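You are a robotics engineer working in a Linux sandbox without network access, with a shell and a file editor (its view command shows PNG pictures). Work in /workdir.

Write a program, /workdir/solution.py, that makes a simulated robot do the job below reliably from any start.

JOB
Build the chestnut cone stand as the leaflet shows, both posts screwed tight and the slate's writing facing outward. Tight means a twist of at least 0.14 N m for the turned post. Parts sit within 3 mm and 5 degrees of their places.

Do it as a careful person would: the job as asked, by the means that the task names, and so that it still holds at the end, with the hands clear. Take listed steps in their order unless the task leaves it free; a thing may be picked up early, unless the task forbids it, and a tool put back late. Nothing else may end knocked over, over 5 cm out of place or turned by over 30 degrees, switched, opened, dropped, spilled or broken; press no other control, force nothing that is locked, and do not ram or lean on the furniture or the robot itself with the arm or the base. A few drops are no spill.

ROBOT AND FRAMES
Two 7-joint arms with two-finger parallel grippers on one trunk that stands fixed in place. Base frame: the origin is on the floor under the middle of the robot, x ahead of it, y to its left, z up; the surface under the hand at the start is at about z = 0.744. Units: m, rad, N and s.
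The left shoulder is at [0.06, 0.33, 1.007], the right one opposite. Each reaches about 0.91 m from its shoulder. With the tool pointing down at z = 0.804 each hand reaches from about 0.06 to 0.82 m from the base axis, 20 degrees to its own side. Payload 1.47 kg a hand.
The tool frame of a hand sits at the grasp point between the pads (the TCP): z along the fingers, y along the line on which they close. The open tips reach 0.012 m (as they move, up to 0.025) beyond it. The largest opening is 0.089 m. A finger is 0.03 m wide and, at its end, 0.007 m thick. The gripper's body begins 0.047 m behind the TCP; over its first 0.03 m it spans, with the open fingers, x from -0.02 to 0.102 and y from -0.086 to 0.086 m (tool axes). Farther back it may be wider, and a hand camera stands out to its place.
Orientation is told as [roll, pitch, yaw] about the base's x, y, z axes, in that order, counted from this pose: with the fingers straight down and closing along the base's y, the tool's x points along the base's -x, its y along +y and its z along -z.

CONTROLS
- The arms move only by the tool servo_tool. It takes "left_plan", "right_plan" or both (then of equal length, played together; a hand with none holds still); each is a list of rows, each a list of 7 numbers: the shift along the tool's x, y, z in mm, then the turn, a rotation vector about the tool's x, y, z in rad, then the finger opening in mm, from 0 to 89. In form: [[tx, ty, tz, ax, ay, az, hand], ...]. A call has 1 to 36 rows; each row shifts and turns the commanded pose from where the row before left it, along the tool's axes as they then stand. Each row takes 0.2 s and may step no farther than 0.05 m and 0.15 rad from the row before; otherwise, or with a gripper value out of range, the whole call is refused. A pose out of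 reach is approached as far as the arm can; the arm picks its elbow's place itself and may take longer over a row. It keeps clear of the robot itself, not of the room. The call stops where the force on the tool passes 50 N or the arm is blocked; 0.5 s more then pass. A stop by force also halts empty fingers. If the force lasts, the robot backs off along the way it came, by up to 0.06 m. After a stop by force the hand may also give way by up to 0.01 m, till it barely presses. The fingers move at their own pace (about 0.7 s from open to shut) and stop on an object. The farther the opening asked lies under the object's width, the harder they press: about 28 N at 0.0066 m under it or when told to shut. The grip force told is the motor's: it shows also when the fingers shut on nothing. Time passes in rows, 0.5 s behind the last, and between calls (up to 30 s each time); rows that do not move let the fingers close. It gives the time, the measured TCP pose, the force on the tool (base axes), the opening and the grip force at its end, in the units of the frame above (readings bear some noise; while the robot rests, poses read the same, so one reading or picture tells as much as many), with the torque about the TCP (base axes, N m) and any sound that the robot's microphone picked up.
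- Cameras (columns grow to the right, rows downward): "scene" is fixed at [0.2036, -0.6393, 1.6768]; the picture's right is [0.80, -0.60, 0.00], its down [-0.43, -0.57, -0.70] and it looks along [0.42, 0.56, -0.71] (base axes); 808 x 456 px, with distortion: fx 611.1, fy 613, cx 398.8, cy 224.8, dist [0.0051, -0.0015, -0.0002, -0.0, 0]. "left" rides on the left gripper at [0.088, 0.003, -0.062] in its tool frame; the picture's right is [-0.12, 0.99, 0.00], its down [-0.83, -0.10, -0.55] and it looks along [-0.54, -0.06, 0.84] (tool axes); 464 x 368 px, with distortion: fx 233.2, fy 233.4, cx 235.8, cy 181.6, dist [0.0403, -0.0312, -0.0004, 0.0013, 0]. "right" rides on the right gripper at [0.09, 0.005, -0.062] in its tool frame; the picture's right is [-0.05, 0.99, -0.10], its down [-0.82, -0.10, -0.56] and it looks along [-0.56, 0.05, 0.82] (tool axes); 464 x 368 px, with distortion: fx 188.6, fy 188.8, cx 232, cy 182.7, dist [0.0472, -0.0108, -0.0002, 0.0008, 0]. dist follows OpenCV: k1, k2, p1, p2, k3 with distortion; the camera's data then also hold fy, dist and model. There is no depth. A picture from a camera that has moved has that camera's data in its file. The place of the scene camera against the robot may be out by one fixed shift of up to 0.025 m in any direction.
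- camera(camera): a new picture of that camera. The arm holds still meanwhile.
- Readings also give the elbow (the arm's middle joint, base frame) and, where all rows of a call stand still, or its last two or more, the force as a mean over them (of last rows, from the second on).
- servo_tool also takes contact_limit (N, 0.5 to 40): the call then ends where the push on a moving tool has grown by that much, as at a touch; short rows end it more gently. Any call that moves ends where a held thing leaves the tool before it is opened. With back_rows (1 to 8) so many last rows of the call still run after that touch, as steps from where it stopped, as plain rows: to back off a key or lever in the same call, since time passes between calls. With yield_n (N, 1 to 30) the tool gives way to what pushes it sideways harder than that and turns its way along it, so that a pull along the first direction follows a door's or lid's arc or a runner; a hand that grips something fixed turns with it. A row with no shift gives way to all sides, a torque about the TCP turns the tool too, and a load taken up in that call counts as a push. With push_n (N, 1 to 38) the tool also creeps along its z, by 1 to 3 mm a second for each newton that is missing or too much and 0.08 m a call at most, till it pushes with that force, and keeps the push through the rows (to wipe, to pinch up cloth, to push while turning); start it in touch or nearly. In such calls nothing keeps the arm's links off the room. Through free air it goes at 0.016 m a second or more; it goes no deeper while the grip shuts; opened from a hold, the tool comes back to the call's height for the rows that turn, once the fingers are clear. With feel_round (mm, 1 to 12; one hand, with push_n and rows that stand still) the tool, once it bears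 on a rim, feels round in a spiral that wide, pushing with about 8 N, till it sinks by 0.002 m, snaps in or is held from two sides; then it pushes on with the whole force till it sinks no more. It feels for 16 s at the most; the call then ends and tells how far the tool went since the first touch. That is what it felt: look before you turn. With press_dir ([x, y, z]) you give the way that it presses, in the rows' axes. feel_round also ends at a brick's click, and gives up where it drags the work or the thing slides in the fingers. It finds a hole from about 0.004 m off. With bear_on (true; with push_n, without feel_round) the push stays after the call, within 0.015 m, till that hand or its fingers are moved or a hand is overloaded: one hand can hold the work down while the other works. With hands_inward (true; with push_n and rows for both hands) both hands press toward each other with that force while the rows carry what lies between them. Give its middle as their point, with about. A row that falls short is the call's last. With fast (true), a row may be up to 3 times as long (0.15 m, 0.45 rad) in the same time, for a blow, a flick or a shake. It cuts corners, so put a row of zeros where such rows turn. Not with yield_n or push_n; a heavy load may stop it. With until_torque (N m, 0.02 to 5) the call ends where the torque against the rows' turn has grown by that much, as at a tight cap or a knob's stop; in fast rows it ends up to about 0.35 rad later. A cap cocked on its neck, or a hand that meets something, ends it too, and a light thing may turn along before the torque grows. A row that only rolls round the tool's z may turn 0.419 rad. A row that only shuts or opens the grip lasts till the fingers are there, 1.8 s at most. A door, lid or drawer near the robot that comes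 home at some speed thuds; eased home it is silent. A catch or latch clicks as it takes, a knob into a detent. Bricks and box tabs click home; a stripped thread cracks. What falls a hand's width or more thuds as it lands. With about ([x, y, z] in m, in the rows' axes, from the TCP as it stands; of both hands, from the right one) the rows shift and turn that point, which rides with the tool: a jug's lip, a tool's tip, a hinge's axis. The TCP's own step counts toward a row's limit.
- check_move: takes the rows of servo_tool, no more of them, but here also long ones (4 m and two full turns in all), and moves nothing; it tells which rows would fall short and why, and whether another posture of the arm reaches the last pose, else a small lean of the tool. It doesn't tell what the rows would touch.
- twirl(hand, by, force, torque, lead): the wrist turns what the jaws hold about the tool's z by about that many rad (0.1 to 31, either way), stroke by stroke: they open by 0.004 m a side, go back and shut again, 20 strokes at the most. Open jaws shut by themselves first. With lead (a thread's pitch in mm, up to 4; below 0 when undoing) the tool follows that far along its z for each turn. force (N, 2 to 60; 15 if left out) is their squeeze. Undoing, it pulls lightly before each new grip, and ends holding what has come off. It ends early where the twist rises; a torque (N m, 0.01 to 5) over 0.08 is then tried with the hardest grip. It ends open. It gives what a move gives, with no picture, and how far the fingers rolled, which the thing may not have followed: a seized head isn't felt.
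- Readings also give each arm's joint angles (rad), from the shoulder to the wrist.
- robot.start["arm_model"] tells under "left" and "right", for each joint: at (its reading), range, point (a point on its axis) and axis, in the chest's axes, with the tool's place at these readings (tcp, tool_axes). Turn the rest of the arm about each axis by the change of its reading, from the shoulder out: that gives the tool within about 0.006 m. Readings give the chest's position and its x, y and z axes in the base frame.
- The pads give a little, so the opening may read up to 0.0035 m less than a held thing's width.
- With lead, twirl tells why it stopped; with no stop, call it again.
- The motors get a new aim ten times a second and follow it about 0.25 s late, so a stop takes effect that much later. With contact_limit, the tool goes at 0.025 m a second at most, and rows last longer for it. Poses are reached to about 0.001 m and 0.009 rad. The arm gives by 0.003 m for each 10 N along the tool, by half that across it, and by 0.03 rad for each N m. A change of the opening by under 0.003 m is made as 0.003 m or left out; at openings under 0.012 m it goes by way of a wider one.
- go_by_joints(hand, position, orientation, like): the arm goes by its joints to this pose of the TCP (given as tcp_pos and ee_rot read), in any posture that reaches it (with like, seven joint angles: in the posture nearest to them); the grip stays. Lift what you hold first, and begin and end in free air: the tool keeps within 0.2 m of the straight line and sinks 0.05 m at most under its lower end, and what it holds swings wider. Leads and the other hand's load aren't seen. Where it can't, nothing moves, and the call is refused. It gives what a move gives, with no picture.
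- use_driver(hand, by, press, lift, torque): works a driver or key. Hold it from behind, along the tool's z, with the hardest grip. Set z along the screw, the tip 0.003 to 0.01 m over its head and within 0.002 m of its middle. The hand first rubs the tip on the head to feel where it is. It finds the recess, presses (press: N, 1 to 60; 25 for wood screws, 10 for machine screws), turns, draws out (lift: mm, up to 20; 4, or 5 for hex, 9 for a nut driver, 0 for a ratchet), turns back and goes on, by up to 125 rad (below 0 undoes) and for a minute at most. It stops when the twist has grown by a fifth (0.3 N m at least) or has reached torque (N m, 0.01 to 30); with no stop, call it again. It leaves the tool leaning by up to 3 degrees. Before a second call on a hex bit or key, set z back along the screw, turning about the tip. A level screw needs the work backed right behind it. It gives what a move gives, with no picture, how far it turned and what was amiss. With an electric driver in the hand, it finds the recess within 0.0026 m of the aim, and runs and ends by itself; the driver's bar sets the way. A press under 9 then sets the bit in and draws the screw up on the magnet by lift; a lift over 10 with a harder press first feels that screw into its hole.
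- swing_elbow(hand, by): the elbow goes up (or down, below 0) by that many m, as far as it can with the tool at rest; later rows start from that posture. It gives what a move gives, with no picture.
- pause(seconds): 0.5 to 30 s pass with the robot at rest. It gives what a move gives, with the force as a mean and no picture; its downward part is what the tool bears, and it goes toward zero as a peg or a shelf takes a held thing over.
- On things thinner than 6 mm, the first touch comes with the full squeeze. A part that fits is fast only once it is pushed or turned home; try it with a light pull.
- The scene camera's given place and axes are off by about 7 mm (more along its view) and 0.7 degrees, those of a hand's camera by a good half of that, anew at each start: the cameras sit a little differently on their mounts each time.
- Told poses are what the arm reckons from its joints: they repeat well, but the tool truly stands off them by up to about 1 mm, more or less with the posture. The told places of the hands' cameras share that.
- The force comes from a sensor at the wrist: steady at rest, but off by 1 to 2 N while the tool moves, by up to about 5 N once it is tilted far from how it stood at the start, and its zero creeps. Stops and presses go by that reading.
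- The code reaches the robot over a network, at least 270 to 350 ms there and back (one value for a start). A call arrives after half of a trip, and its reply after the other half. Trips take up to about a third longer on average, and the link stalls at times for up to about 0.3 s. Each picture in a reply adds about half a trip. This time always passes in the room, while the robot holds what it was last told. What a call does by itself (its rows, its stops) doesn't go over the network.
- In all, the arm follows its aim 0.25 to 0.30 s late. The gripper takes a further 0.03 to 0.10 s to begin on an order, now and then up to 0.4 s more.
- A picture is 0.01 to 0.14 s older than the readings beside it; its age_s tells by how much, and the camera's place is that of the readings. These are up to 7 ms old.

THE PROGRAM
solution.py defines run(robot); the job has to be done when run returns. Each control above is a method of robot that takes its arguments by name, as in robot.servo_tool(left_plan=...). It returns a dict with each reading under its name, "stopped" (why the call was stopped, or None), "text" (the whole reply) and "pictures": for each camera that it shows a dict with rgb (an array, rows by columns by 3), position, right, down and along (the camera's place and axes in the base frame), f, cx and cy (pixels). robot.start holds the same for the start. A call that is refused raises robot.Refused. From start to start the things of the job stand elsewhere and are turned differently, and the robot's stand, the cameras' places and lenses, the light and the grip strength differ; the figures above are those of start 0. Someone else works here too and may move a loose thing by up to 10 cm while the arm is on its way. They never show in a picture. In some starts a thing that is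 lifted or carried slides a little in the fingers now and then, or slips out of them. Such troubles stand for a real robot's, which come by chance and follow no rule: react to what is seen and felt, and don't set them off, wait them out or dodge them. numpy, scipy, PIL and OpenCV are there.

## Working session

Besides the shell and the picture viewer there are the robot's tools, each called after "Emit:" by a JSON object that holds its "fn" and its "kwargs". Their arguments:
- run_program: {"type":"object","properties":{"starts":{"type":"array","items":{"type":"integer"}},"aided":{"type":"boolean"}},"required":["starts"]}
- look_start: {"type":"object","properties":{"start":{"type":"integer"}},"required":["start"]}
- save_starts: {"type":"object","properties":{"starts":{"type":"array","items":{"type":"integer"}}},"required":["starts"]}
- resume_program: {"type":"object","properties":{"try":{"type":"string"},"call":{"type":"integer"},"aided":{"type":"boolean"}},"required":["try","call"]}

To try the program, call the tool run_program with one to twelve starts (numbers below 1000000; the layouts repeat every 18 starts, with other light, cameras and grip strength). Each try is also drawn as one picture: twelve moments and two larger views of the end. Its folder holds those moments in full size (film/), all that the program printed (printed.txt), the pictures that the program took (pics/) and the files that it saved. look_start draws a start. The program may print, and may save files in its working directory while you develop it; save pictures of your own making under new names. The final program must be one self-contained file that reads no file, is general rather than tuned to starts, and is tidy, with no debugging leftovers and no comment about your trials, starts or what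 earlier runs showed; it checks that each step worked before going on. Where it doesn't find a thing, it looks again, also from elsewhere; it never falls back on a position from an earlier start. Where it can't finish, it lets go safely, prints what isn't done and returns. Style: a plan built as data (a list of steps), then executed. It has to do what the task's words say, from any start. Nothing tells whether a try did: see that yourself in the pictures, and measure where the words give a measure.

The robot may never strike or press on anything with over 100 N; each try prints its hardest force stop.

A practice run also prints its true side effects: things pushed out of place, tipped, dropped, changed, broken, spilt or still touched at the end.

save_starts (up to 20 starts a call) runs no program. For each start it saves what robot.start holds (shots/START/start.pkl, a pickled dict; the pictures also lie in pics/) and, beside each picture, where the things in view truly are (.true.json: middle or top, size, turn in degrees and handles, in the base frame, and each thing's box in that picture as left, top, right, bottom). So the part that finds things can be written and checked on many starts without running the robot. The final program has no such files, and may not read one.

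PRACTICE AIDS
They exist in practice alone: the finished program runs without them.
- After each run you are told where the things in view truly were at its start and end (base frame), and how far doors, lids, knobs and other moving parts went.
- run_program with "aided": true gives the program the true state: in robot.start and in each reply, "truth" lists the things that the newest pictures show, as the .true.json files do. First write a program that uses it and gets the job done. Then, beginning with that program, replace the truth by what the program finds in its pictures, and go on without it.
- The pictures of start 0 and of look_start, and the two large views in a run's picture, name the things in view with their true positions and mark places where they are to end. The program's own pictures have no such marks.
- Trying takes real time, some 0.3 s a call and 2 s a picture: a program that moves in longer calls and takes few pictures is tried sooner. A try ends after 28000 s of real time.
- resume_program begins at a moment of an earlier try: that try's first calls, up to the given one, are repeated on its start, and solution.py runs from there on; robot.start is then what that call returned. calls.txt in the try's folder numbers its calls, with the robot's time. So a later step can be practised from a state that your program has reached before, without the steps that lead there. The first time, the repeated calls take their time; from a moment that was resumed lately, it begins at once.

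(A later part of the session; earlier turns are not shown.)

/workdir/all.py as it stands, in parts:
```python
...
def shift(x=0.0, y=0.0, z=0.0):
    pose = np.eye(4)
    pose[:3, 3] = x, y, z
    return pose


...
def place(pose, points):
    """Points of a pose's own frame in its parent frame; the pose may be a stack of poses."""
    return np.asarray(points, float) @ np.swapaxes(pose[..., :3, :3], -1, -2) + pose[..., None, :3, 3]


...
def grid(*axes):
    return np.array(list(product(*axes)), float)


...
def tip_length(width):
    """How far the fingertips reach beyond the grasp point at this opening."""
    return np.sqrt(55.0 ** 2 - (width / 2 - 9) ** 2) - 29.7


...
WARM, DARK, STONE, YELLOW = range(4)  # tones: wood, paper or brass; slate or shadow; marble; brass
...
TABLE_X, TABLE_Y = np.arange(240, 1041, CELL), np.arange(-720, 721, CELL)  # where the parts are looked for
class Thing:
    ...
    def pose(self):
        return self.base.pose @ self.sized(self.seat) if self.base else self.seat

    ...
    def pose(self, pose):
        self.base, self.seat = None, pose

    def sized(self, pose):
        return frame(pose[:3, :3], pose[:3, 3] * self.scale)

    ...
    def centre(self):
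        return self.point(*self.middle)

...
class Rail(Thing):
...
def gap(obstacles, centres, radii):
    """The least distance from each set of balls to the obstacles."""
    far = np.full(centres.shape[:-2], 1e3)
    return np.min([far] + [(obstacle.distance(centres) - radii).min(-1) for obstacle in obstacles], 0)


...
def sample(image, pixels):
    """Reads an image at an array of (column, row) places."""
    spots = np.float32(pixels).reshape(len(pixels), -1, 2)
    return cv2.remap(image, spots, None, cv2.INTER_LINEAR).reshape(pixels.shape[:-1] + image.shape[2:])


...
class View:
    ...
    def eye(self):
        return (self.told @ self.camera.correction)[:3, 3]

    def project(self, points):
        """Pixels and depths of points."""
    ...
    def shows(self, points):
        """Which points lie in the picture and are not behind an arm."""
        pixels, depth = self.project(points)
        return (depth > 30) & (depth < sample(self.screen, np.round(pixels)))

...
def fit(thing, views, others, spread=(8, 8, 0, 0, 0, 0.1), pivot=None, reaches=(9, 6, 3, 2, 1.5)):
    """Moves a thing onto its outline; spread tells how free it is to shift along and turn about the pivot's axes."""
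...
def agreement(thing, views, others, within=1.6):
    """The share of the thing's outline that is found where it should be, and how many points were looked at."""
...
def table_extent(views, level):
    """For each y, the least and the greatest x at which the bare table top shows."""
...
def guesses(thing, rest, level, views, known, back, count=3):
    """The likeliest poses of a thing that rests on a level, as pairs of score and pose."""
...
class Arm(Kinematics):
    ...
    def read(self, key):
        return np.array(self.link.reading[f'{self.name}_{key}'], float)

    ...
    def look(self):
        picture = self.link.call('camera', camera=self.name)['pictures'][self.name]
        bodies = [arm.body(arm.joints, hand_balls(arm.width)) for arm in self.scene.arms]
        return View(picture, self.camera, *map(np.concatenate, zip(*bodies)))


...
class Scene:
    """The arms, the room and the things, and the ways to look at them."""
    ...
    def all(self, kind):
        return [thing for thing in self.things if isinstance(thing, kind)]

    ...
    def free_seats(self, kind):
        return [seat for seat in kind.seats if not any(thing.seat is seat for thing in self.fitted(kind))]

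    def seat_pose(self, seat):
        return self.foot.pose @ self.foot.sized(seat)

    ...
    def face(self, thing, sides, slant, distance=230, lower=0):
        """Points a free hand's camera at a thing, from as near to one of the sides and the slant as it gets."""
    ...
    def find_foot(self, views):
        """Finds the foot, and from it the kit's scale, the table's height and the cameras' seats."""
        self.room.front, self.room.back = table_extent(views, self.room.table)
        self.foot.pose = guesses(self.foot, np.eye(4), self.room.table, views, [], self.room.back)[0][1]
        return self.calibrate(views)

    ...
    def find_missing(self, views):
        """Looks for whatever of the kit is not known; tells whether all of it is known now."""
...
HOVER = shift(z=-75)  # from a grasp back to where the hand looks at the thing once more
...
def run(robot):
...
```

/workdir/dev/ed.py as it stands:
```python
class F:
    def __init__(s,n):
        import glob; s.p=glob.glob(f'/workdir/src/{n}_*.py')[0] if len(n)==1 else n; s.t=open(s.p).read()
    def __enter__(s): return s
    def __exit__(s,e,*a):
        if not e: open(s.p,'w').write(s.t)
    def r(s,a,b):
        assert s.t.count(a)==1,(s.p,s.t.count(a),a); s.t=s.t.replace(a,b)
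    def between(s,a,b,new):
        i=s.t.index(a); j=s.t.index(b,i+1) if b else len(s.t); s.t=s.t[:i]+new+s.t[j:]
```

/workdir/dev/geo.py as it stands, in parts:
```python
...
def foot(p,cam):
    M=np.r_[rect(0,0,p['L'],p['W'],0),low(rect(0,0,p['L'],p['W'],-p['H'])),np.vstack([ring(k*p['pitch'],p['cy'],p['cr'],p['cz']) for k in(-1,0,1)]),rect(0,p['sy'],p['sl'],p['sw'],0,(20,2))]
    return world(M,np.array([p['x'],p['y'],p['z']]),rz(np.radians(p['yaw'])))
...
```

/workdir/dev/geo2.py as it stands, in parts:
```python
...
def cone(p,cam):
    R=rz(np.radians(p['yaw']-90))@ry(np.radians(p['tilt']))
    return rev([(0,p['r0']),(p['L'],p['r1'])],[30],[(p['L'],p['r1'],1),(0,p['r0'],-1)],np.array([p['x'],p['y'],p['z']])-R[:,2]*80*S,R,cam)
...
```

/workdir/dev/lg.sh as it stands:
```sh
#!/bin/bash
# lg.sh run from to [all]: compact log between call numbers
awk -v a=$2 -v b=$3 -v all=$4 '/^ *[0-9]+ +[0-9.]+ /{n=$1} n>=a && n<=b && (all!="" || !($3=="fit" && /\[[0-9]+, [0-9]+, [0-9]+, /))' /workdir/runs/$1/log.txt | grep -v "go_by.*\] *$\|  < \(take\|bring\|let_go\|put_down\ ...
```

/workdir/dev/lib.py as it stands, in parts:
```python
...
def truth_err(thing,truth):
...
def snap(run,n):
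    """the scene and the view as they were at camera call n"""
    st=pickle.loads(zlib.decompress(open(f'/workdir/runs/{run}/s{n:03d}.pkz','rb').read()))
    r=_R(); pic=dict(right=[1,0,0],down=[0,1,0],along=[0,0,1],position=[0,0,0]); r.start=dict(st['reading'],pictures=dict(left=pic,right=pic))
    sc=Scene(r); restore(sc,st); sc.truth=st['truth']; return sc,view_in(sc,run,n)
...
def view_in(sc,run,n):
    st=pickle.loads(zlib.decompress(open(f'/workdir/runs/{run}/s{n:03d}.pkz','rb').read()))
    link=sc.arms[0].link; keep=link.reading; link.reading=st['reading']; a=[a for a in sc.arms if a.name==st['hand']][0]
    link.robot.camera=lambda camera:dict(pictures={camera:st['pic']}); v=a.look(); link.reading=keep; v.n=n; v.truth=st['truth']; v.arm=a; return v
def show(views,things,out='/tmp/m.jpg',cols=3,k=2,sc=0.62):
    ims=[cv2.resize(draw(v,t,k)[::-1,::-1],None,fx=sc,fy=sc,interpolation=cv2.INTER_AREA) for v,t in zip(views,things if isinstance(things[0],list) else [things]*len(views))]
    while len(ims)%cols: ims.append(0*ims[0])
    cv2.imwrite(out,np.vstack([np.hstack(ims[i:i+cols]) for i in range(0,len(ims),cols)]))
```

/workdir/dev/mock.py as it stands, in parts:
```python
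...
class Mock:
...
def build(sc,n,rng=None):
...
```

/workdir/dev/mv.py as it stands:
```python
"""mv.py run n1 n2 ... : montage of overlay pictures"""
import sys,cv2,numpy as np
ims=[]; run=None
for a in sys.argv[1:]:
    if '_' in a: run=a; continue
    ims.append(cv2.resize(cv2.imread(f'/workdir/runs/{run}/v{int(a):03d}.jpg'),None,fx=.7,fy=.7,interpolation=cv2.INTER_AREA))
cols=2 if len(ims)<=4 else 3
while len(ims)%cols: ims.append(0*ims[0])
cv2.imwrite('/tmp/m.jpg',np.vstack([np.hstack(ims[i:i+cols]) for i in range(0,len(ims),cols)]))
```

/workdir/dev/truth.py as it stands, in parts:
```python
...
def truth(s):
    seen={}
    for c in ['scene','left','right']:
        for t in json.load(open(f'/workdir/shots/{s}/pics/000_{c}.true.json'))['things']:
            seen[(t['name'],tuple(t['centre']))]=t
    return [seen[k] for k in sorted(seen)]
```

View /tmp/m.jpg

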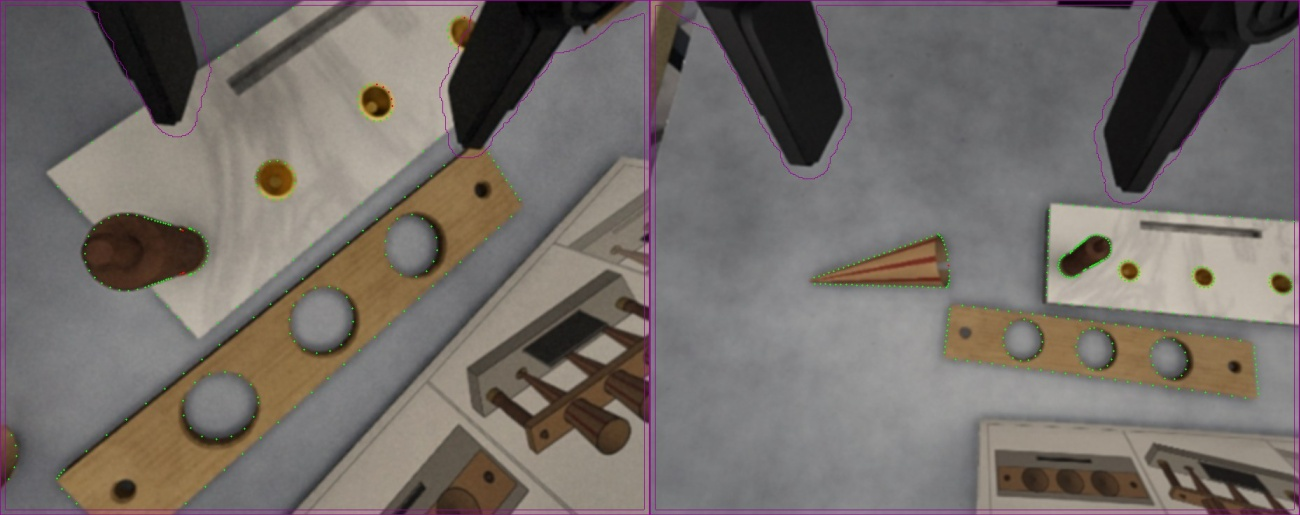

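```bash
cd /workdir && grep -h "fit foot" runs/020_start{1,7}/log.txt | awk '$1==242||$1==333' | cut -c1-200; bash dev/lg.sh 020_start3 250 257; bash dev/lg.sh 020_start13 228 233;  bash dev/lg.sh 020_start13 305 361 | grep -v "^ *[a-z ]*@.*\* err"; bash dev/lg.sh 020_start8 49 53; python3 dev/mv.py 020_start1 241 242 020_start13 315 316 323 324; ls shots | tr '\n' ' '
```

```text
 242  771.0   fit foot@[478.4 120.1 753.8] rpy[  0.    0.  -24.2] [241, 242] share 0.51/68 moved [1.5 2.1 0. ] 2.5° err [2.41 3.13 0.38]
 333  974.2   fit foot@[685.1  -3.9 769.2] rpy[  0.    0.  -77.1] [332, 333] share 0.50/56 moved [1.  1.1 0. ] 0.5° err [1.05 0.12 1.25]
 250 l 14c5 -> [641.1 292.1 765.9] w65.0 g0.0 F[-1.1 -0.7 -0.2] 
 250 short of [-0.3 0. 1.1]
 251 l 1 -> [641.3 292.4 764.9] w55.9 g0.1 F[-1.2 -0.8 -0.4] 
 252 l 1 -> [641.3 292.4 765. ] w52.8 g1.5 F[-1.3 -0.7 -0.3] 
 253 l 1 -> [641.3 292.4 765.2] w52.1 g10.2 F[-1.5 -0.8 0.4] 
 254 l 8 -> [640.7 291.9 825.1] w52.1 g10.3 F[-1.4 -0.7 -0.7] 
 255 l 18 -> [621.9 217.6 866.8] w52.1 g9.9 F[-0.7 -0.8 -0.2] 
 256 l 18 -> [601.2 142.9 926.2] w48.6 g2.1 F[-0.8 -1.1 -0.3] @18 the held thing left the tool
 257 l 1 -> [601.3 142.9 926.2] w48.3 g8.9 F[-1. -1. -0.2] 
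 257 ! SETBACK in bring the left hand did not get through: @18 the held thing left the tool
 257 STEP 6 set in the second cone
 257 > free_hands
 228 l 1 -> [746.8 281.8 774.4] w52.1 g0.1 F[-0.1 0.3 -0.2] 
 229 l 1 -> [746.8 281.7 774.3] w49.8 g0.9 F[0. 0.4 -0.1] 
 230 l 1 -> [746.8 281.7 774.5] w48.6 g9.7 F[0.1 0.4 0.5] 
 231 l 8 -> [746.8 281.3 834.8] w48.6 g9.7 F[-0.4 0.3 -0.9] 
 232 l 18 -> [730.8 257. 878.7] w46.7 g5.5 F[0. 0.4 -0.9] @11 the held thing left the tool
 233 l 1 -> [730.9 257.2 878.3] w46.4 g11.8 F[0.2 0.2 -0.9] 
 233 ! SETBACK in bring the left hand did not get through: @11 the held thing left the tool
 233 STEP 6 set in the second cone
 233 > free_hands
 305 l 1 -> [752.2 355.1 776.3] w52.1 g10.0 F[-0.8 0.4 1.1] 
 306 l 8 -> [752.6 354.8 834.8] w52.1 g10.5 F[-0.2 0.8 -1.2] 
 307 l 18 -> [713.8 292.5 873.3] w52.1 g9.9 F[0.3 1.1 -1.1] 
 308 l 18 -> [677.3 233.6 947.3] w52.1 g10.2 F[0.1 0.3 -1.1] 
 309 l 18 -> [637.6 169.9 983.8] w52.1 g10.3 F[0.5 0.5 -1.3] 
 310 l 18 -> [602.8 112.7 1072.1] w52.1 g10.1 F[0.5 0.4 -1.5] 
 311 l 18 -> [563.8 49.3 1054.9] w52.1 g10.7 F[0.7 -0.1 -1.3] 
 312 l 6 -> [555.5 36.1 1018.2] w51.7 g9.6 F[0.4 0.2 -1.4] 
 316 fit cone@[563.1 37.2 973.8] rpy[-0.1 0.2 7.1] [315, 316] share 0.02/49 moved [0.2 0. 0.4] 0.0° err [-38.94 -5.87 -14.79]
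 316 < check_hold hold [-128.62 0. 30.15 2.41 0. 2.02] err [-39.18 -5.89 -9.21]
 316 fit foot@[630.5 71.5 767.6] rpy[0. 0. 37.1] [315, 316] share 0.81/126 moved [0.2 1.1 0. ] 0.0° err [0.5 -0.49 1.11]
 317 l 2 -> [556.2 37.4 1018.2] w51.7 g9.5 F[0.4 0.3 -1.4] 
 318 l 18c3.0 -> [556.1 37.2 947. ] w51.7 g9.8 F[0.4 0.5 -1.4] 
 319 l 15c3.0 -> [556.2 37.6 887.8] w49.8 g4.2 F[0.3 0.2 -1.1] 
 320 l 1 -> [556.1 37.4 887.7] w48.3 g10.2 F[0.4 0.2 -1.2] 
 320 short of [0.7 0.6 -0.2]
 320 > let_go
 321 l 1 -> [556.1 37.5 887.7] w58.9 g0.1 F[0.2 0.3 -1.1] 
 322 l 6 -> [502. 30.6 897.7] w58.9 g0.1 F[0.5 0.3 -1.4] 
 322 > check_seated
 324 fit cone@[561.4 37.6 853.6] rpy[0.5 1.3 37.1] [323, 324] share 0.02/62 moved [-0.8 -0.2 -0.6] 1.4° err [-62.03 -46.54 -0.07]
 324 SEATED cone False err [-62.03 -46.54 -0.07]
 332 l 1 -> [494.1 70.3 997.7] w88.9 g0.0 F[0.2 0.2 -1.2] 
 337 fit foot@[630.1 70.7 767.6] rpy[0. 0. 37.2] [333, 337] share 0.84/101 moved [0.1 -1. 0. ] 0.0° err [0.14 -1.32 1.11]
 337 fit cone@[562.8 37. 853.9] rpy[-0.2 -0.8 37.2] [333, 337] share 0.00/87 moved [0.4 0.2 -0.3] 0.8° err [-59.99 -46.93 0.25]
 337 SEATED cone False err [-59.99 -46.93 0.25]
 337 ! SETBACK in check_seated the cone does not sit in its place
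 337 STEP 7 set in the third cone
 337 > free_hands
 338 > Scene.relearn
 350 < Scene.relearn scale 0.931 table 745.2
 foot@[629.8 70.9 767.6] rpy[0. 0. 37.1] err [-0.18 -1.15 1.11]
 slate holder@[831.5 -299.8 752.7] rpy[0. 0. 100.7] err [0.53 -0.8 0.66]
 cone@[484.5 -123.6 762.5] rpy[0. 80.2 -158.4] err [0.54 -0.83 0.29]
 351 r 1 -> [715.4 -286. 1065.1] w65.0 g0.0 F[-0.7 0.8 -0.7] 
 353 fit cone@[484. -123.3 762.5] rpy[0. 80.2 -158.3] [353] share 0.96/50 moved [-0.5 0.3 0. ] 0.1° err [0.07 -0.53 0.29]
 354 r 2 -> [448.9 -136.7 830. ] w65.0 g0.0 F[-0.8 1.3 -0.7] 
 355 r 14c5 -> [449.2 -137.4 775.9] w65.0 g0.1 F[-0.5 0.9 -0.7] 
 355 short of [-0.7 -0.5 1. ]
 356 r 1 -> [449.2 -137.3 776. ] w55.5 g0.0 F[-0.2 1. -0.6] 
 357 r 1 -> [449.2 -137.3 776. ] w52.8 g2.6 F[-0.4 1. -0.7] 
 358 r 1 -> [449.3 -137.3 776.1] w52.4 g10.6 F[-1.3 0.6 2. ] 
 359 r 8 -> [449.5 -136.7 820.9] w48.3 g0.1 F[-0.8 0.9 -1. ] @7 the held thing left the tool
 360 r 1 -> [449.5 -136.8 820.6] w45.6 g0.1 F[-0.7 1. -0.9] 
 361 r 1 -> [449.5 -136.8 820.6] w42.6 g0.1 F[-0.6 1.2 -1. ] 
 361 ! SETBACK in take the cone slipped out of the fingers
 361 STEP 7 set in the third cone
 361 > free_hands
 50 fit post@[482.5 -442.6 751.7] rpy[-180. 89.4 -98.3] [50] share 0.90/66 moved [-0.9 0.6 0. ] 0.2° err [-0.31 -0.07 0.72]
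 51 r 1 -> [490.1 -389.5 811.9] w45.6 g0.0 F[0.2 -0.1 0.4] 
 52 r 14c5 -> [485.3 -424.6 770. ] w45.6 g0.0 F[0.1 -0.2 0.2] 
 52 short of [0.2 0.3 -0.2]
 53 r 1 -> [485.3 -424.9 770. ] w7.6 g0.1 F[0.3 -0.2 0.2] 
 53 ! SETBACK in take the fingers did not close on the post
 53 STEP 2 screw in the first post
 53 > free_hands
0 1 10 11 12 13 14 15 16 17 18 19 2 20 21 22 23 24 25 26 27 28 29 3 30 31 32 33 34 35 36 37 4 5 6 7 8 9 
```

View /tmp/m.jpg

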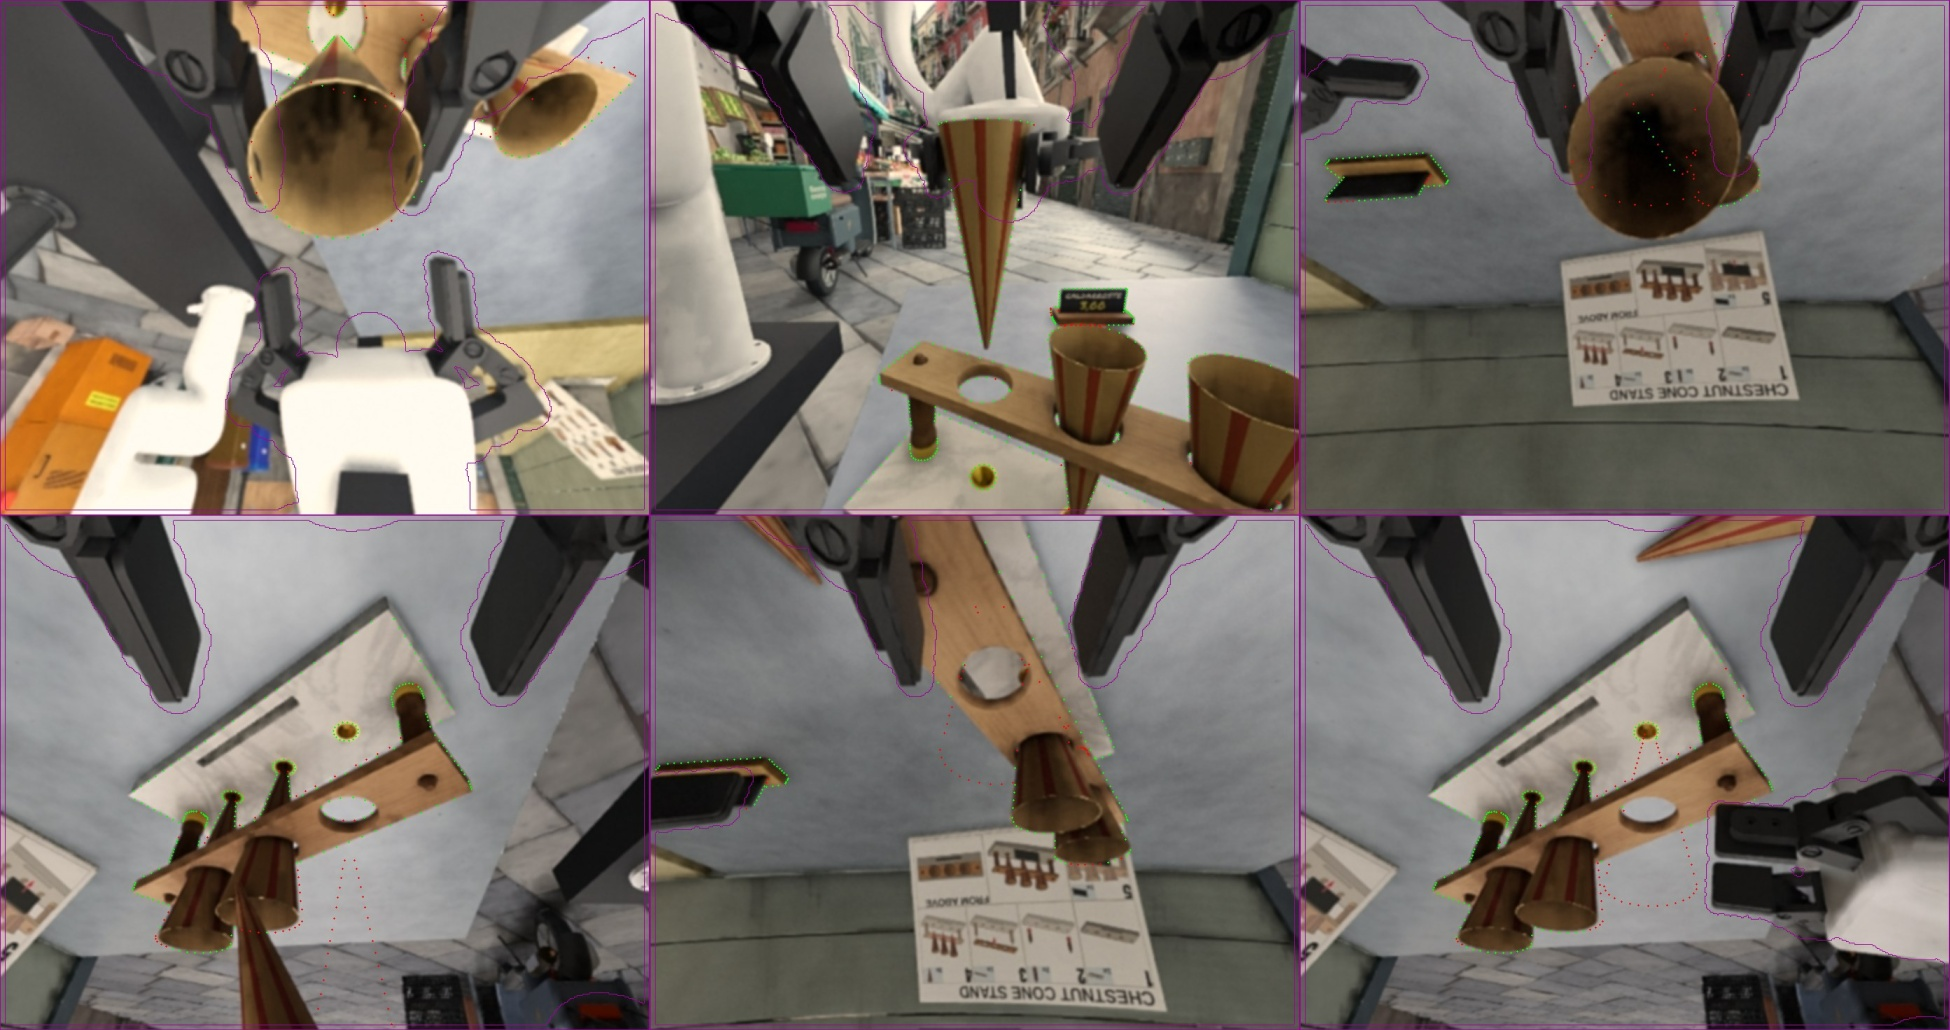

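```bash
cd /workdir/dev && cat truth.py | head -20; python3 -c "
from truth import truth
for n in (11,29,1,19,37):
    print(n,[(t['name'][-4:],round(t['centre'][0]*1000),round(t['centre'][1]*1000),round(t['yaw'])) for t in truth(n) if t['name'][-4:] in ('foot','rail','cone','post','late')])
"; cd ..; bash dev/lg.sh 020_start8 69 69 | grep post
```

```text
import json
def truth(s):
    seen={}
    for c in ['scene','left','right']:
        for t in json.load(open(f'/workdir/shots/{s}/pics/000_{c}.true.json'))['things']:
            seen[(t['name'],tuple(t['centre']))]=t
    return [seen[k] for k in sorted(seen)]
11 [('rail', 818, -80, -95), ('foot', 704, -45, -93), ('cone', 705, 219, 78), ('cone', 711, 307, 87), ('cone', 713, -395, -172), ('late', 734, 379, 3), ('post', 523, -128, 133), ('post', 608, 46, 79)]
29 [('rail', 818, -80, -95), ('foot', 704, -45, -93), ('cone', 705, 219, 78), ('cone', 711, 307, 87), ('cone', 713, -395, -172), ('late', 734, 379, 3), ('post', 523, -128, 133), ('post', 608, 46, 79)]
1 [('rail', 748, 66, -80), ('foot', 476, 117, -27), ('cone', 635, 388, 100), ('cone', 641, 295, 114), ('cone', 740, -289, -165), ('late', 619, 492, 2), ('post', 484, -177, -137), ('post', 540, -67, 53)]
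19 [('rail', 748, 66, -80), ('foot', 476, 117, -27), ('cone', 635, 388, 100), ('cone', 641, 295, 114), ('cone', 740, -289, -165), ('late', 619, 492, 2), ('post', 484, -177, -137), ('post', 540, -67, 53)]
37 [('rail', 748, 66, -80), ('foot', 476, 117, -27), ('cone', 635, 388, 100), ('cone', 641, 295, 114), ('cone', 740, -289, -165), ('late', 619, 492, 2), ('post', 484, -177, -137), ('post', 540, -67, 53)]
 post@[485.8 -316.4 751.7] rpy[180. 89.4 1.3] err [0.28 -0.46 0.72]
 post@[417.4 -472. 751.7] rpy[-180. 89.4 -123. ] err [0.26 -0.73 0.72]
```

```bash
cd /workdir/dev && cat > t19.py <<'E'
from lib import *
import os
rows=[]
for d in sorted(glob.glob('/workdir/runs/02*_start*')+glob.glob('/workdir/runs/019_start*')):
    L=open(d+'/log.txt').read().split('\n'); run=os.path.basename(d)
    for i,l in enumerate(L):
        if 'fit cone' in l and re.search(r'\] \[\d+\] share',l) and i+3<len(L) and "contact_limit': 5" in L[i+2]:
            n=int(l.split()[0]); sc,v=snap(run,n); arm=v.arm
            tool=arm.pose@inv(HOVER); cone=min(sc.all(Cone),key=lambda c:norm(c.centre-tool[:3,3]))
            g=inv(cone.pose)@tool; h=inv(tool)@cone.pose
            F=[];out=''
            for m in L[i+2:i+22]:
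                q=re.search(r'servo . (\d+).* w([\d.]+) g([\d.]+) F\[([^\]]*)\]',m)
                if 'camera' in m: break
                if q: F.append((int(q[1]),float(q[2]),float(q[3]),float(q[4].split()[2]),'left the' in m))
                if 'SETBACK' in m: out=m.split('SETBACK')[1][:30]; break
            k=next(j for j,f in enumerate(F) if j and f[0]>1)
            tip=tool@shift(z=tip_length(F[k-1][1]))
            rows.append((F[k-1][3]-F[1][3],'%s:%d tilt%2.0f ax%4.0f lean%3.0f tipz%3.0f w%.0f g%.0f dF%.1f %s'%(run[1:].replace('_start','/'),n,np.degrees(np.arccos(-tool[2,2])),np.degrees(np.arcsin(h[2,2])),np.degrees(np.arcsin(abs(tool[2,1]))),tip[2,3]-sc.room.table,F[k-1][1],F[k-1][2],F[k-1][3]-F[1][3],out and 'LOST@%d'%next((j-k for j,f in enumerate(F) if f[4]),-1)+out[-8:])))
rows.sort(); print(len(rows))
for i,r in enumerate(rows):
    if 'LOST' in r[1] or i%5==0 or i>len(rows)-9: print(r[1])
E
OMP_NUM_THREADS=1 python3 t19.py
```

```text
40
20/0:186 tilt10 ax  -0 lean  0 tipz 10 w58 g11 dF-0.1 
20/6:225 tilt10 ax  -0 lean  0 tipz  9 w55 g13 dF0.1 
20/6:162 tilt 0 ax -10 lean  0 tipz 10 w55 g13 dF0.4 
20/3:323 tilt 0 ax -10 lean  0 tipz  8 w52 g10 dF0.5 
20/3:292 tilt 0 ax -10 lean  0 tipz  7 w52 g9 dF0.6 
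20/13:225 tilt 0 ax -10 lean  0 tipz  6 w49 g10 dF0.7 LOST@1d did no
20/8:198 tilt10 ax -20 lean  0 tipz  9 w56 g12 dF0.7 
20/3:248 tilt 0 ax -10 lean  0 tipz  7 w52 g10 dF0.8 LOST@2d did no
20/9:185 tilt 1 ax -10 lean  0 tipz  8 w56 g12 dF1.0 LOST@0ped out 
20/9:267 tilt20 ax -10 lean 20 tipz 13 w58 g13 dF1.7 LOST@0ped out 
20/10:271 tilt10 ax  -0 lean  0 tipz 11 w59 g11 dF2.2 
20/13:269 tilt 0 ax -10 lean  0 tipz  7 w49 g9 dF2.2 
20/8:228 tilt 0 ax -10 lean  0 tipz  7 w55 g11 dF2.2 
20/1:165 tilt 0 ax -10 lean  0 tipz  8 w51 g11 dF2.3 
20/5:306 tilt14 ax -20 lean 10 tipz  9 w54 g10 dF2.4 
20/13:353 tilt 0 ax -10 lean  0 tipz  8 w52 g11 dF2.6 LOST@0ped out 
20/8:256 tilt10 ax -10 lean 10 tipz  9 w55 g10 dF2.7 
20/12:250 tilt 0 ax -10 lean  0 tipz  9 w57 g14 dF2.8 
```

```bash
cd /workdir/dev && cat > e30.py <<'E'
from ed import F
with F('b') as f:
    f.r("""    rests = [np.eye(4)]  # how it can lie on the table
""","""    slant = radians(4.5)  # how far it may stand askew in its seat
    rests = [np.eye(4)]  # how it can lie on the table
""")
    f.r("""    def distance(self, points):
        return self.scale *""","""    def balls_at(self, pose):
        own = self.balls * self.scale
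        return place(pose, own[:, :3]), own[:, 3]

    def distance(self, points):
        return self.scale *""")
    f.r("""    tone = DARK
    middle""","""    tone = DARK
    slant = radians(2.3)
    middle""")
    f.r("""    groove = shift(z=6)
""","""    groove = shift(z=6)
    balls = grid([-67, 0, 67], [-17, 17], [8], [8])
""")
with F('d') as f:
    f.r("""        if thing:
            own = thing.balls * thing.scale
            balls = np.vstack([balls, np.c_[place(hold, own[:, :3]), own[:, 3]]])
        return balls
""","""        return np.vstack([balls, np.c_[thing.balls_at(hold)]]) if thing else balls
""")
with F('e') as f:
    f.between("    def sightings","    def find_missing",'''    def is_borne(self, thing):
        """Whether a thing could stay as it lies: flat on the table, or else on or against another thing."""
        x, y, z = thing.centre
        if z < self.room.table or x < np.interp(y, TABLE_Y, self.room.front) - 30 or self.foot.distance(thing.centre) < 0:
            return False
        flat = any(np.allclose((shift(z=self.room.table) @ thing.sized(rest))[Z], thing.pose[Z]) for rest in thing.rests)
        return flat or gap(self.things, *thing.balls_at(thing.pose)) < 6

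    def sightings(self, thing, views):
        """Yields (merit, pose) for a thing: flat on the table, then flat on the foot, at a seat, or lying askew."""
        def merit(score, share):
            return score + share if share > 0.5 and self.is_borne(thing) else 0
        starts = [(0.8, self.seat_pose(seat)) for seat in self.free_seats(type(thing))]
        for level, rest in product((self.room.table, self.foot.centre[Z]), thing.rests):
            found = []
            for score, thing.pose in guesses(thing, rest, level, views, self.things, self.room.back):
                if score > 0.35:
                    starts.append((score - 0.12, thing.pose))
                    found.append((merit(score, fit(thing, views, self.things)[0]), thing.pose))
            yield from found
            if any(sighting[0] > SURE for sighting in found):
                return
        for score, thing.pose in starts if thing.seats else []:
            yield merit(score, fit(thing, views, self.things, (8, 8, 8, 0.15, 0.15, 0.1))[0]), thing.pose

    def spot(self, thing, views):
        """Gives a thing the likeliest of its sightings, and tells the merit of that."""
        merit, thing.pose = max(self.sightings(thing, views), key=lambda found: found[0], default=(0, None))
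        return merit

    def find(self, kind, views):
        """Looks for one more thing of this kind, in doubt also from close by; tells whether it is there."""
        thing = kind(self.foot.scale)
        merit = self.spot(thing, views)
        if 1 < merit < SURE:
            self.things.append(thing)
            close = [arm.look() for way in (1, -1) if (arm := self.face(thing, [(0, way, 0)], 0.4, 300))]
            self.things.remove(thing)
            merit = self.spot(thing, views + close)
        if merit > LIKELY:
            self.things.append(thing)
        return merit > LIKELY

''')
    f.r("""        if count < 20 or share < 0.55:
            thing.pose = before
        if count >= 20 and share < 0.55:
            raise""","""        if count < 20 or share < 0.6:
            thing.pose = before
        if count >= 20 and share < (0.35 if thing is self.foot else 0.6):
            self.things = self.things if thing is self.foot else [t for t in self.things if thing not in (t, t.base)]
            raise""")
    f.r("""SECOND_LOOK = ((""","""LIKELY, SURE = 1.3, 1.75  # merits of a sighting
SECOND_LOOK = ((""")
E
PYTHONPATH=. python3 e30.py && cat > t20.py <<'E'
from lib import *
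import lib
# merits of sightings in the first survey and at relearn
for s in (0,1,3,5,6,7,8,9,10,11,12,13):
    run=f'020_start{s}'; ns=sorted(int(f[-7:-4]) for f in glob.glob(f'/workdir/runs/{run}/s[0-9]*.pkz'))
    sc,_=snap(run,ns[4]); views=[view_in(sc,run,n) for n in ns[:4]]; sc.things=[sc.foot]
    out=[]; sp=Scene.spot; sc.face=lambda *a:None
    def spot(t,v): m=sp(sc,t,v); out.append('%s%.2f'%(t.name[-4:-2],m)); return m
    sc.spot=spot; sc.find_missing(views); print(s,*out, sc.room.front[[0,10,20,-20,-10,-1]],sc.room.back[[0,10,20,-20,-10,-1]])
E
OMP_NUM_THREADS=1 python3 t20.py
```

```text
0 ra1.93 ld2.33 co1.86 co1.86 co1.85 po2.10 po2.07 [348. 348. 348. 600. 600. 600.] [1008. 1008. 1008.  600.  600.  600.]
1 ra1.97 ld1.95 co1.86 co1.83 co1.80 po2.11 po2.05 [600. 600. 600. 244. 244. 244.] [ 600.  600.  600. 1000. 1000. 1000.]
3 ra1.95 ld2.21 co1.82 co1.81 co1.79 po2.09 po2.09 [320. 320. 320. 392. 392. 392.] [ 852.  852.  852. 1004. 1004. 1004.]
5 ra1.92 ld2.23 co1.85 co1.82 co1.75 co1.75 po2.10 po2.09 [600. 600. 600. 344. 344. 344.] [600. 600. 600. 944. 944. 944.]
6 ra1.97 ld2.36 co1.86 co1.86 co1.85 po2.07 po2.06 [272. 272. 272. 436. 436. 436.] [836. 836. 836. 772. 772. 772.]
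7 ra1.95 ld2.16 co1.85 co1.82 co1.77 po2.12 po2.11 [432. 432. 432. 304. 304. 304.] [600. 600. 600. 892. 892. 892.]
8 ra1.59 ra1.59 ld1.80 co1.84 co1.78 co1.65 co1.65 po2.13 po2.05 [256. 256. 260. 600. 600. 600.] [1004. 1004. 1004.  600.  600.  600.]
9 ra1.96 ld2.40 co1.85 co1.83 co1.82 po2.11 po2.09 [312. 312. 312. 380. 380. 380.] [968. 968. 968. 928. 928. 928.]
10 ra0.00 ld2.14 co1.77 co1.74 co1.74 co1.73 co1.73 po1.96 po1.90 [324. 336. 336. 488. 488. 488.] [816. 816. 816. 748. 748. 748.]
11 ra1.91 ld2.22 co1.88 co1.87 co1.84 po2.09 po2.06 [280. 280. 280. 412. 412. 412.] [844. 844. 844. 768. 768. 768.]
12 ra1.96 ld2.06 co1.87 co1.84 co1.79 po2.09 po2.04 [268. 268. 268. 448. 448. 448.] [960. 960. 960. 736. 736. 736.]
13 ra1.91 ld2.33 co1.85 co1.85 co1.82 po2.12 po2.09 [408. 408. 408. 304. 304. 304.] [620. 620. 620. 912. 912. 912.]
```

```bash
cd /workdir/dev && cat > t21.py <<'E'
from lib import *
V=[];T=[]
for s in (10,8):
    run=f'020_start{s}'; ns=sorted(int(f[-7:-4]) for f in glob.glob(f'/workdir/runs/{run}/s[0-9]*.pkz'))
    sc,_=snap(run,ns[4]); views=[view_in(sc,run,n) for n in ns[:4]]; sc.things=[sc.foot]
    r=Rail(sc.foot.scale); tr=[t for v in views for t in v.truth]; print([t for t in tr if 'rail' in t['name']][0]['centre'])
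    best=None
    for score,r.pose in guesses(r,np.eye(4),sc.room.table,views,sc.things,sc.room.back):
        c=r.centre; print(round(score,2),c,fit(r,views,sc.things),truth_err(r,tr)); best=r.pose if best is None else best
    print(sc.room.back[100:260:10]); r.pose=best
    V+=[views[1],views[3]]; T+=[[sc.foot,r]]*2
show(V,T,cols=2,sc=0.55)
E
OMP_NUM_THREADS=1 python3 t21.py
```

```text
[0.865, -0.075, 0.743]
0.73 [ 856. -104.  750.] (np.float64(0.36075949367088606), 156) [ -7.   -25.83   7.     0.55]
0.71 [ 856. -104.  750.] (np.float64(0.36075949367088606), 156) [ -7.   -25.83   7.     0.55]
0.51 [ 844. -280.  750.] (np.float64(0.1557377049180328), 120) [ -22.97 -211.23    7.     -4.27]
[944. 944. 944. 944. 944. 944. 944. 952. 952. 956. 960. 960. 964. 988. 988. 988.]
[0.731, -0.021, 0.745]
0.94 [732.   -20.   742.65] (np.float64(0.646551724137931), 230) [ 1.85  1.75 -2.35  0.16]
0.93 [732.   -16.   742.65] (np.float64(0.6379310344827587), 230) [ 1.85  1.78 -2.35  0.16]
0.58 [736.    68.   742.65] (np.float64(0.4107142857142857), 222) [ 1.69 82.78 -2.35  0.22]
[860. 860. 860. 860. 860. 860. 864. 864. 864. 864. 864. 864. 940. 940. 940. 936.]
```

View /tmp/m.jpg

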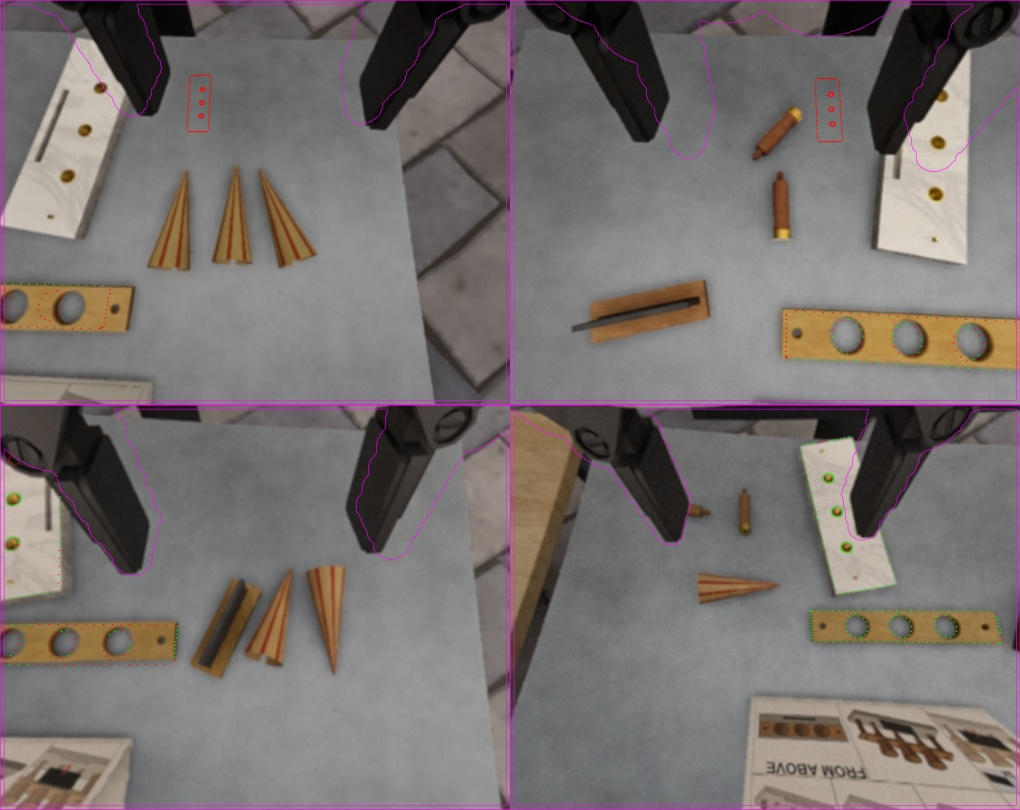

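```bash
cd /workdir/dev && cat ../runs/020_start10/printed.txt | head; grep -n "STEP 0\|SETBACK\|scale" ../runs/020_start10/log.txt | head -5; cat > t22.py <<'E'
from lib import *
V=[];T=[]
for s in (0,1,3,5,6,7,8,9,10,11,12,13):
    run=f'020_start{s}'; ns=sorted(int(f[-7:-4]) for f in glob.glob(f'/workdir/runs/{run}/s[0-9]*.pkz'))
    sc,_=snap(run,ns[3]); views=[view_in(sc,run,n) for n in ns[:4]]; tr=[t for v in views for t in v.truth]
    sc.room.front, sc.room.back = table_extent(views, sc.room.table); out=[]
    for score,sc.foot.pose in guesses(sc.foot,np.eye(4),sc.room.table,views,[],sc.room.back):
        out+=[round(score,2),truth_err(sc.foot,tr).round()[[0,1,3]]]
    ok=sc.find_foot(views); print(s,*out,ok,round(agreement(sc.foot,views,[])[0],2),round(sc.foot.scale,3),truth_err(sc.foot,tr).round(1))
E
OMP_NUM_THREADS=1 python3 t22.py
```

```text
The stand is built.
1:   0    0.0 STEP 0 find the parts
103:  59  123.9 scale 1.076 table 737.3
0 0.82 [ 1. -1. -3.] 0.55 [-119. -661.  -47.] 0.54 [ 129. -693.  133.] True 0.94 1.052 [ 0.5  4.1  2.2 -0.3]
1 0.71 [ 4.  7. -1.] 0.6 [  -4. -765. -153.] 0.58 [ 104. -761. -149.] True 0.95 0.924 [ 4.6  3.3  1.6 -0.3]
3 0.69 [-2. -3.  2.] 0.51 [ 150.  345. -126.] 0.51 [154. 349.  50.] True 1.0 0.933 [-1.2  2.7 -4.   0.2]
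5 0.91 [-1. -1. -1.] 0.62 [-225. -709. -121.] 0.55 [  19.   11. -173.] True 0.99 0.954 [-0.6 -0.9  2.  -0.5]
6 0.95 [ 1. -3.  0.] 0.54 [ -23.   13. -180.] 0.52 [ 161. -131.   24.] True 0.99 1.0 [ 1.2  0.6 -2.  -0.1]
7 0.83 [ 3.  8. -2.] 0.59 [-161. -648. -102.] 0.53 [-101. -656.   82.] True 0.99 0.998 [2.3 1.1 3.4 0.3]
8 0.78 [ 4. -5. -2.] 0.65 [-132. -569.  -18.] 0.58 [ -80. -573.  162.] True 0.9 0.997 [ 2.9  0.  -2.4 -0.4]
9 0.92 [ 2. -2.  0.] 0.58 [ -2. -30. 180.] 0.57 [-114. -650.   12.] True 0.98 1.019 [-0.5 -0.6 -5.6  0.4]
10 0.5 [ 11.  26. 178.] 0.5 [ 3. -6.  2.] 0.49 [327. -18.  98.] False 0.48 1.083 [ -1.8  10.7  -1.2 179.8]
11 0.75 [ 0. -3.  1.] 0.61 [152.  -3. 177.] 0.53 [140. -99. 173.] True 0.99 1.046 [-0.  -0.9  1.1 -0.2]
12 0.92 [ 2.  5. -1.] 0.59 [-10. -19. 179.] 0.53 [234. -79. 115.] True 0.96 1.05 [ 0.1 -0.5 -1.4  0.3]
13 0.9 [ 1.  6. -1.] 0.57 [ -47. -722.  -29.] 0.53 [ -63. -706.  155.] True 0.96 0.931 [ 1.4  4.3  1.5 -0. ]
```

```bash
cd /workdir/dev && cat > t23.py <<'E'
from mock import *
out=[]
for n in range(38):
    m=Mock(n); sc=Scene(m); build(sc,n); m.camera=lambda camera:dict(pictures=m.start['pictures'])
    for arm in sc.arms:
        v=arm.look(); f=sc.foot
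        a=place(f.pose,grid(range(-150,151,15),[-50,-20,-5,45],[24])*f.scale); b=place(f.pose,grid(range(-150,151,15),[-100,-85,85,100],[0])*f.scale)
        a,b=a[v.shows(a)],b[v.shows(b)]
        if len(a)<20 or len(b)<15: continue
        r=[np.median(sample(im,v.project(p)[0])) for im in (v.warmth,v.light) for p in (a,b)]
        out.append((r[0]-r[1],'%d%s w%.3f/%.3f l%.2f/%.2f'%(n,arm.name[0],*r)))
print(' | '.join(o for _,o in sorted(out)))
for s in (1,3,10):
    run=f'020_start{s}'; ns=sorted(int(f[-7:-4]) for f in glob.glob(f'/workdir/runs/{run}/s[0-9]*.pkz'))
    sc,_=snap(run,ns[3]); views=[view_in(sc,run,n) for n in ns[:4]]
    out.append(np.hstack([np.hstack([v.rgb[...,::-1],255*v.tones[...,[2,1,0]]]) for v in (views[0],views[2])]))
cv2.imwrite('/tmp/m.jpg',cv2.resize(np.vstack(out[-3:]).clip(0,255).astype(np.uint8),None,fx=.75,fy=.75))
E
OMP_NUM_THREADS=1 python3 t23.py
```

```text
29r w0.071/0.120 l1.26/0.97 | 11l w0.064/0.091 l1.47/0.82 | 11r w0.058/0.056 l1.56/1.11 | 29l w0.060/0.057 l1.18/0.93 | 23r w0.042/0.001 l1.15/1.05 | 21r w0.044/-0.001 l1.37/1.13 | 9r w0.043/-0.003 l1.37/1.06 | 24r w0.045/-0.002 l1.36/1.05 | 17r w0.044/-0.003 l1.16/1.04 | 32r w0.040/-0.007 l1.30/1.00 | 28r w0.045/-0.004 l1.21/1.06 | 10l w0.049/-0.001 l1.50/0.94 | 30r w0.046/-0.004 l1.40/0.96 | 10r w0.050/-0.002 l1.51/1.00 | 17l w0.050/-0.002 l1.07/0.99 | 25r w0.041/-0.012 l1.20/0.88 | 20l w0.052/-0.001 l1.21/1.05 | 26r w0.053/-0.001 l1.33/1.04 | 28l w0.051/-0.003 l1.11/0.90 | 9l w0.045/-0.009 l1.35/0.87 | 34r w0.053/-0.001 l1.24/1.05 | 4r w0.056/0.002 l1.18/0.99 | 36r w0.051/-0.004 l1.51/1.09 | 4l w0.053/-0.002 l1.27/1.01 | 22r w0.047/-0.008 l1.51/1.00 | 23l w0.049/-0.007 l1.12/0.91 | 34l w0.052/-0.005 l1.21/0.97 | 8r w0.056/-0.002 l1.48/1.04 | 26l w0.053/-0.005 l1.23/0.87 | 30l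 w0.055/-0.003 l1.40/0.84 | 24l w0.055/-0.003 l1.31/0.95 | 20r w0.057/-0.001 l1.12/1.01 | 35l w0.061/0.001 l1.54/0.96 | 14r w0.053/-0.007 l1.07/1.00 | 19l w0.058/-0.002 l1.33/1.13 | 18l w0.057/-0.004 l1.03/0.89 | 8l w0.061/-0.000 l1.52/0.96 | 32l w0.048/-0.014 l1.17/0.86 | 7r w0.060/-0.002 l1.31/1.10 | 22l w0.055/-0.007 l1.37/0.83 | 18r w0.060/-0.003 l1.13/1.10 | 19r w0.059/-0.005 l1.25/1.04 | 5r w0.065/0.000 l1.46/1.09 | 14l w0.059/-0.007 l1.05/0.86 | 13l w0.063/-0.003 l1.40/1.10 | 33r w0.058/-0.008 l1.33/0.95 | 2r w0.059/-0.006 l1.52/1.09 | 3l w0.064/-0.002 l1.62/1.11 | 33l w0.057/-0.010 l1.48/0.96 | 6r w0.064/-0.004 l1.33/1.08 | 5l w0.061/-0.008 l1.40/0.88 | 36l w0.066/-0.005 l1.42/0.99 | 12r w0.067/-0.004 l1.21/1.00 | 6l w0.067/-0.004 l1.34/1.11 | 2l w0.073/-0.000 l1.39/0.88 | 16l w0.075/0.001 l1.51/0.85 | 3r w0.071/-0.004 l1.35/1.05 | 35r w0.073/-0.003 l1.55/1.02 | 27r w0.075/-0.002 l1.62/1.13 | 15r w0.071/-0.007 l1.40/1.01 | 12l w0.075/-0.003 l1.15/0.86 | 0l w0.077/-0.002 l1.36/1.03 | 16r w0.080/-0.001 l1.59/1.03 | 1r w0.084/0.000 l1.34/1.05 | 27l w0.073/-0.013 l1.59/0.93 | 37l w0.077/-0.010 l1.40/1.10 | 1l w0.081/-0.008 l1.28/0.99 | 31r w0.078/-0.011 l1.58/1.06 | 37r w0.078/-0.011 l1.43/1.09 | 31l w0.092/-0.008 l1.54/1.03
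```

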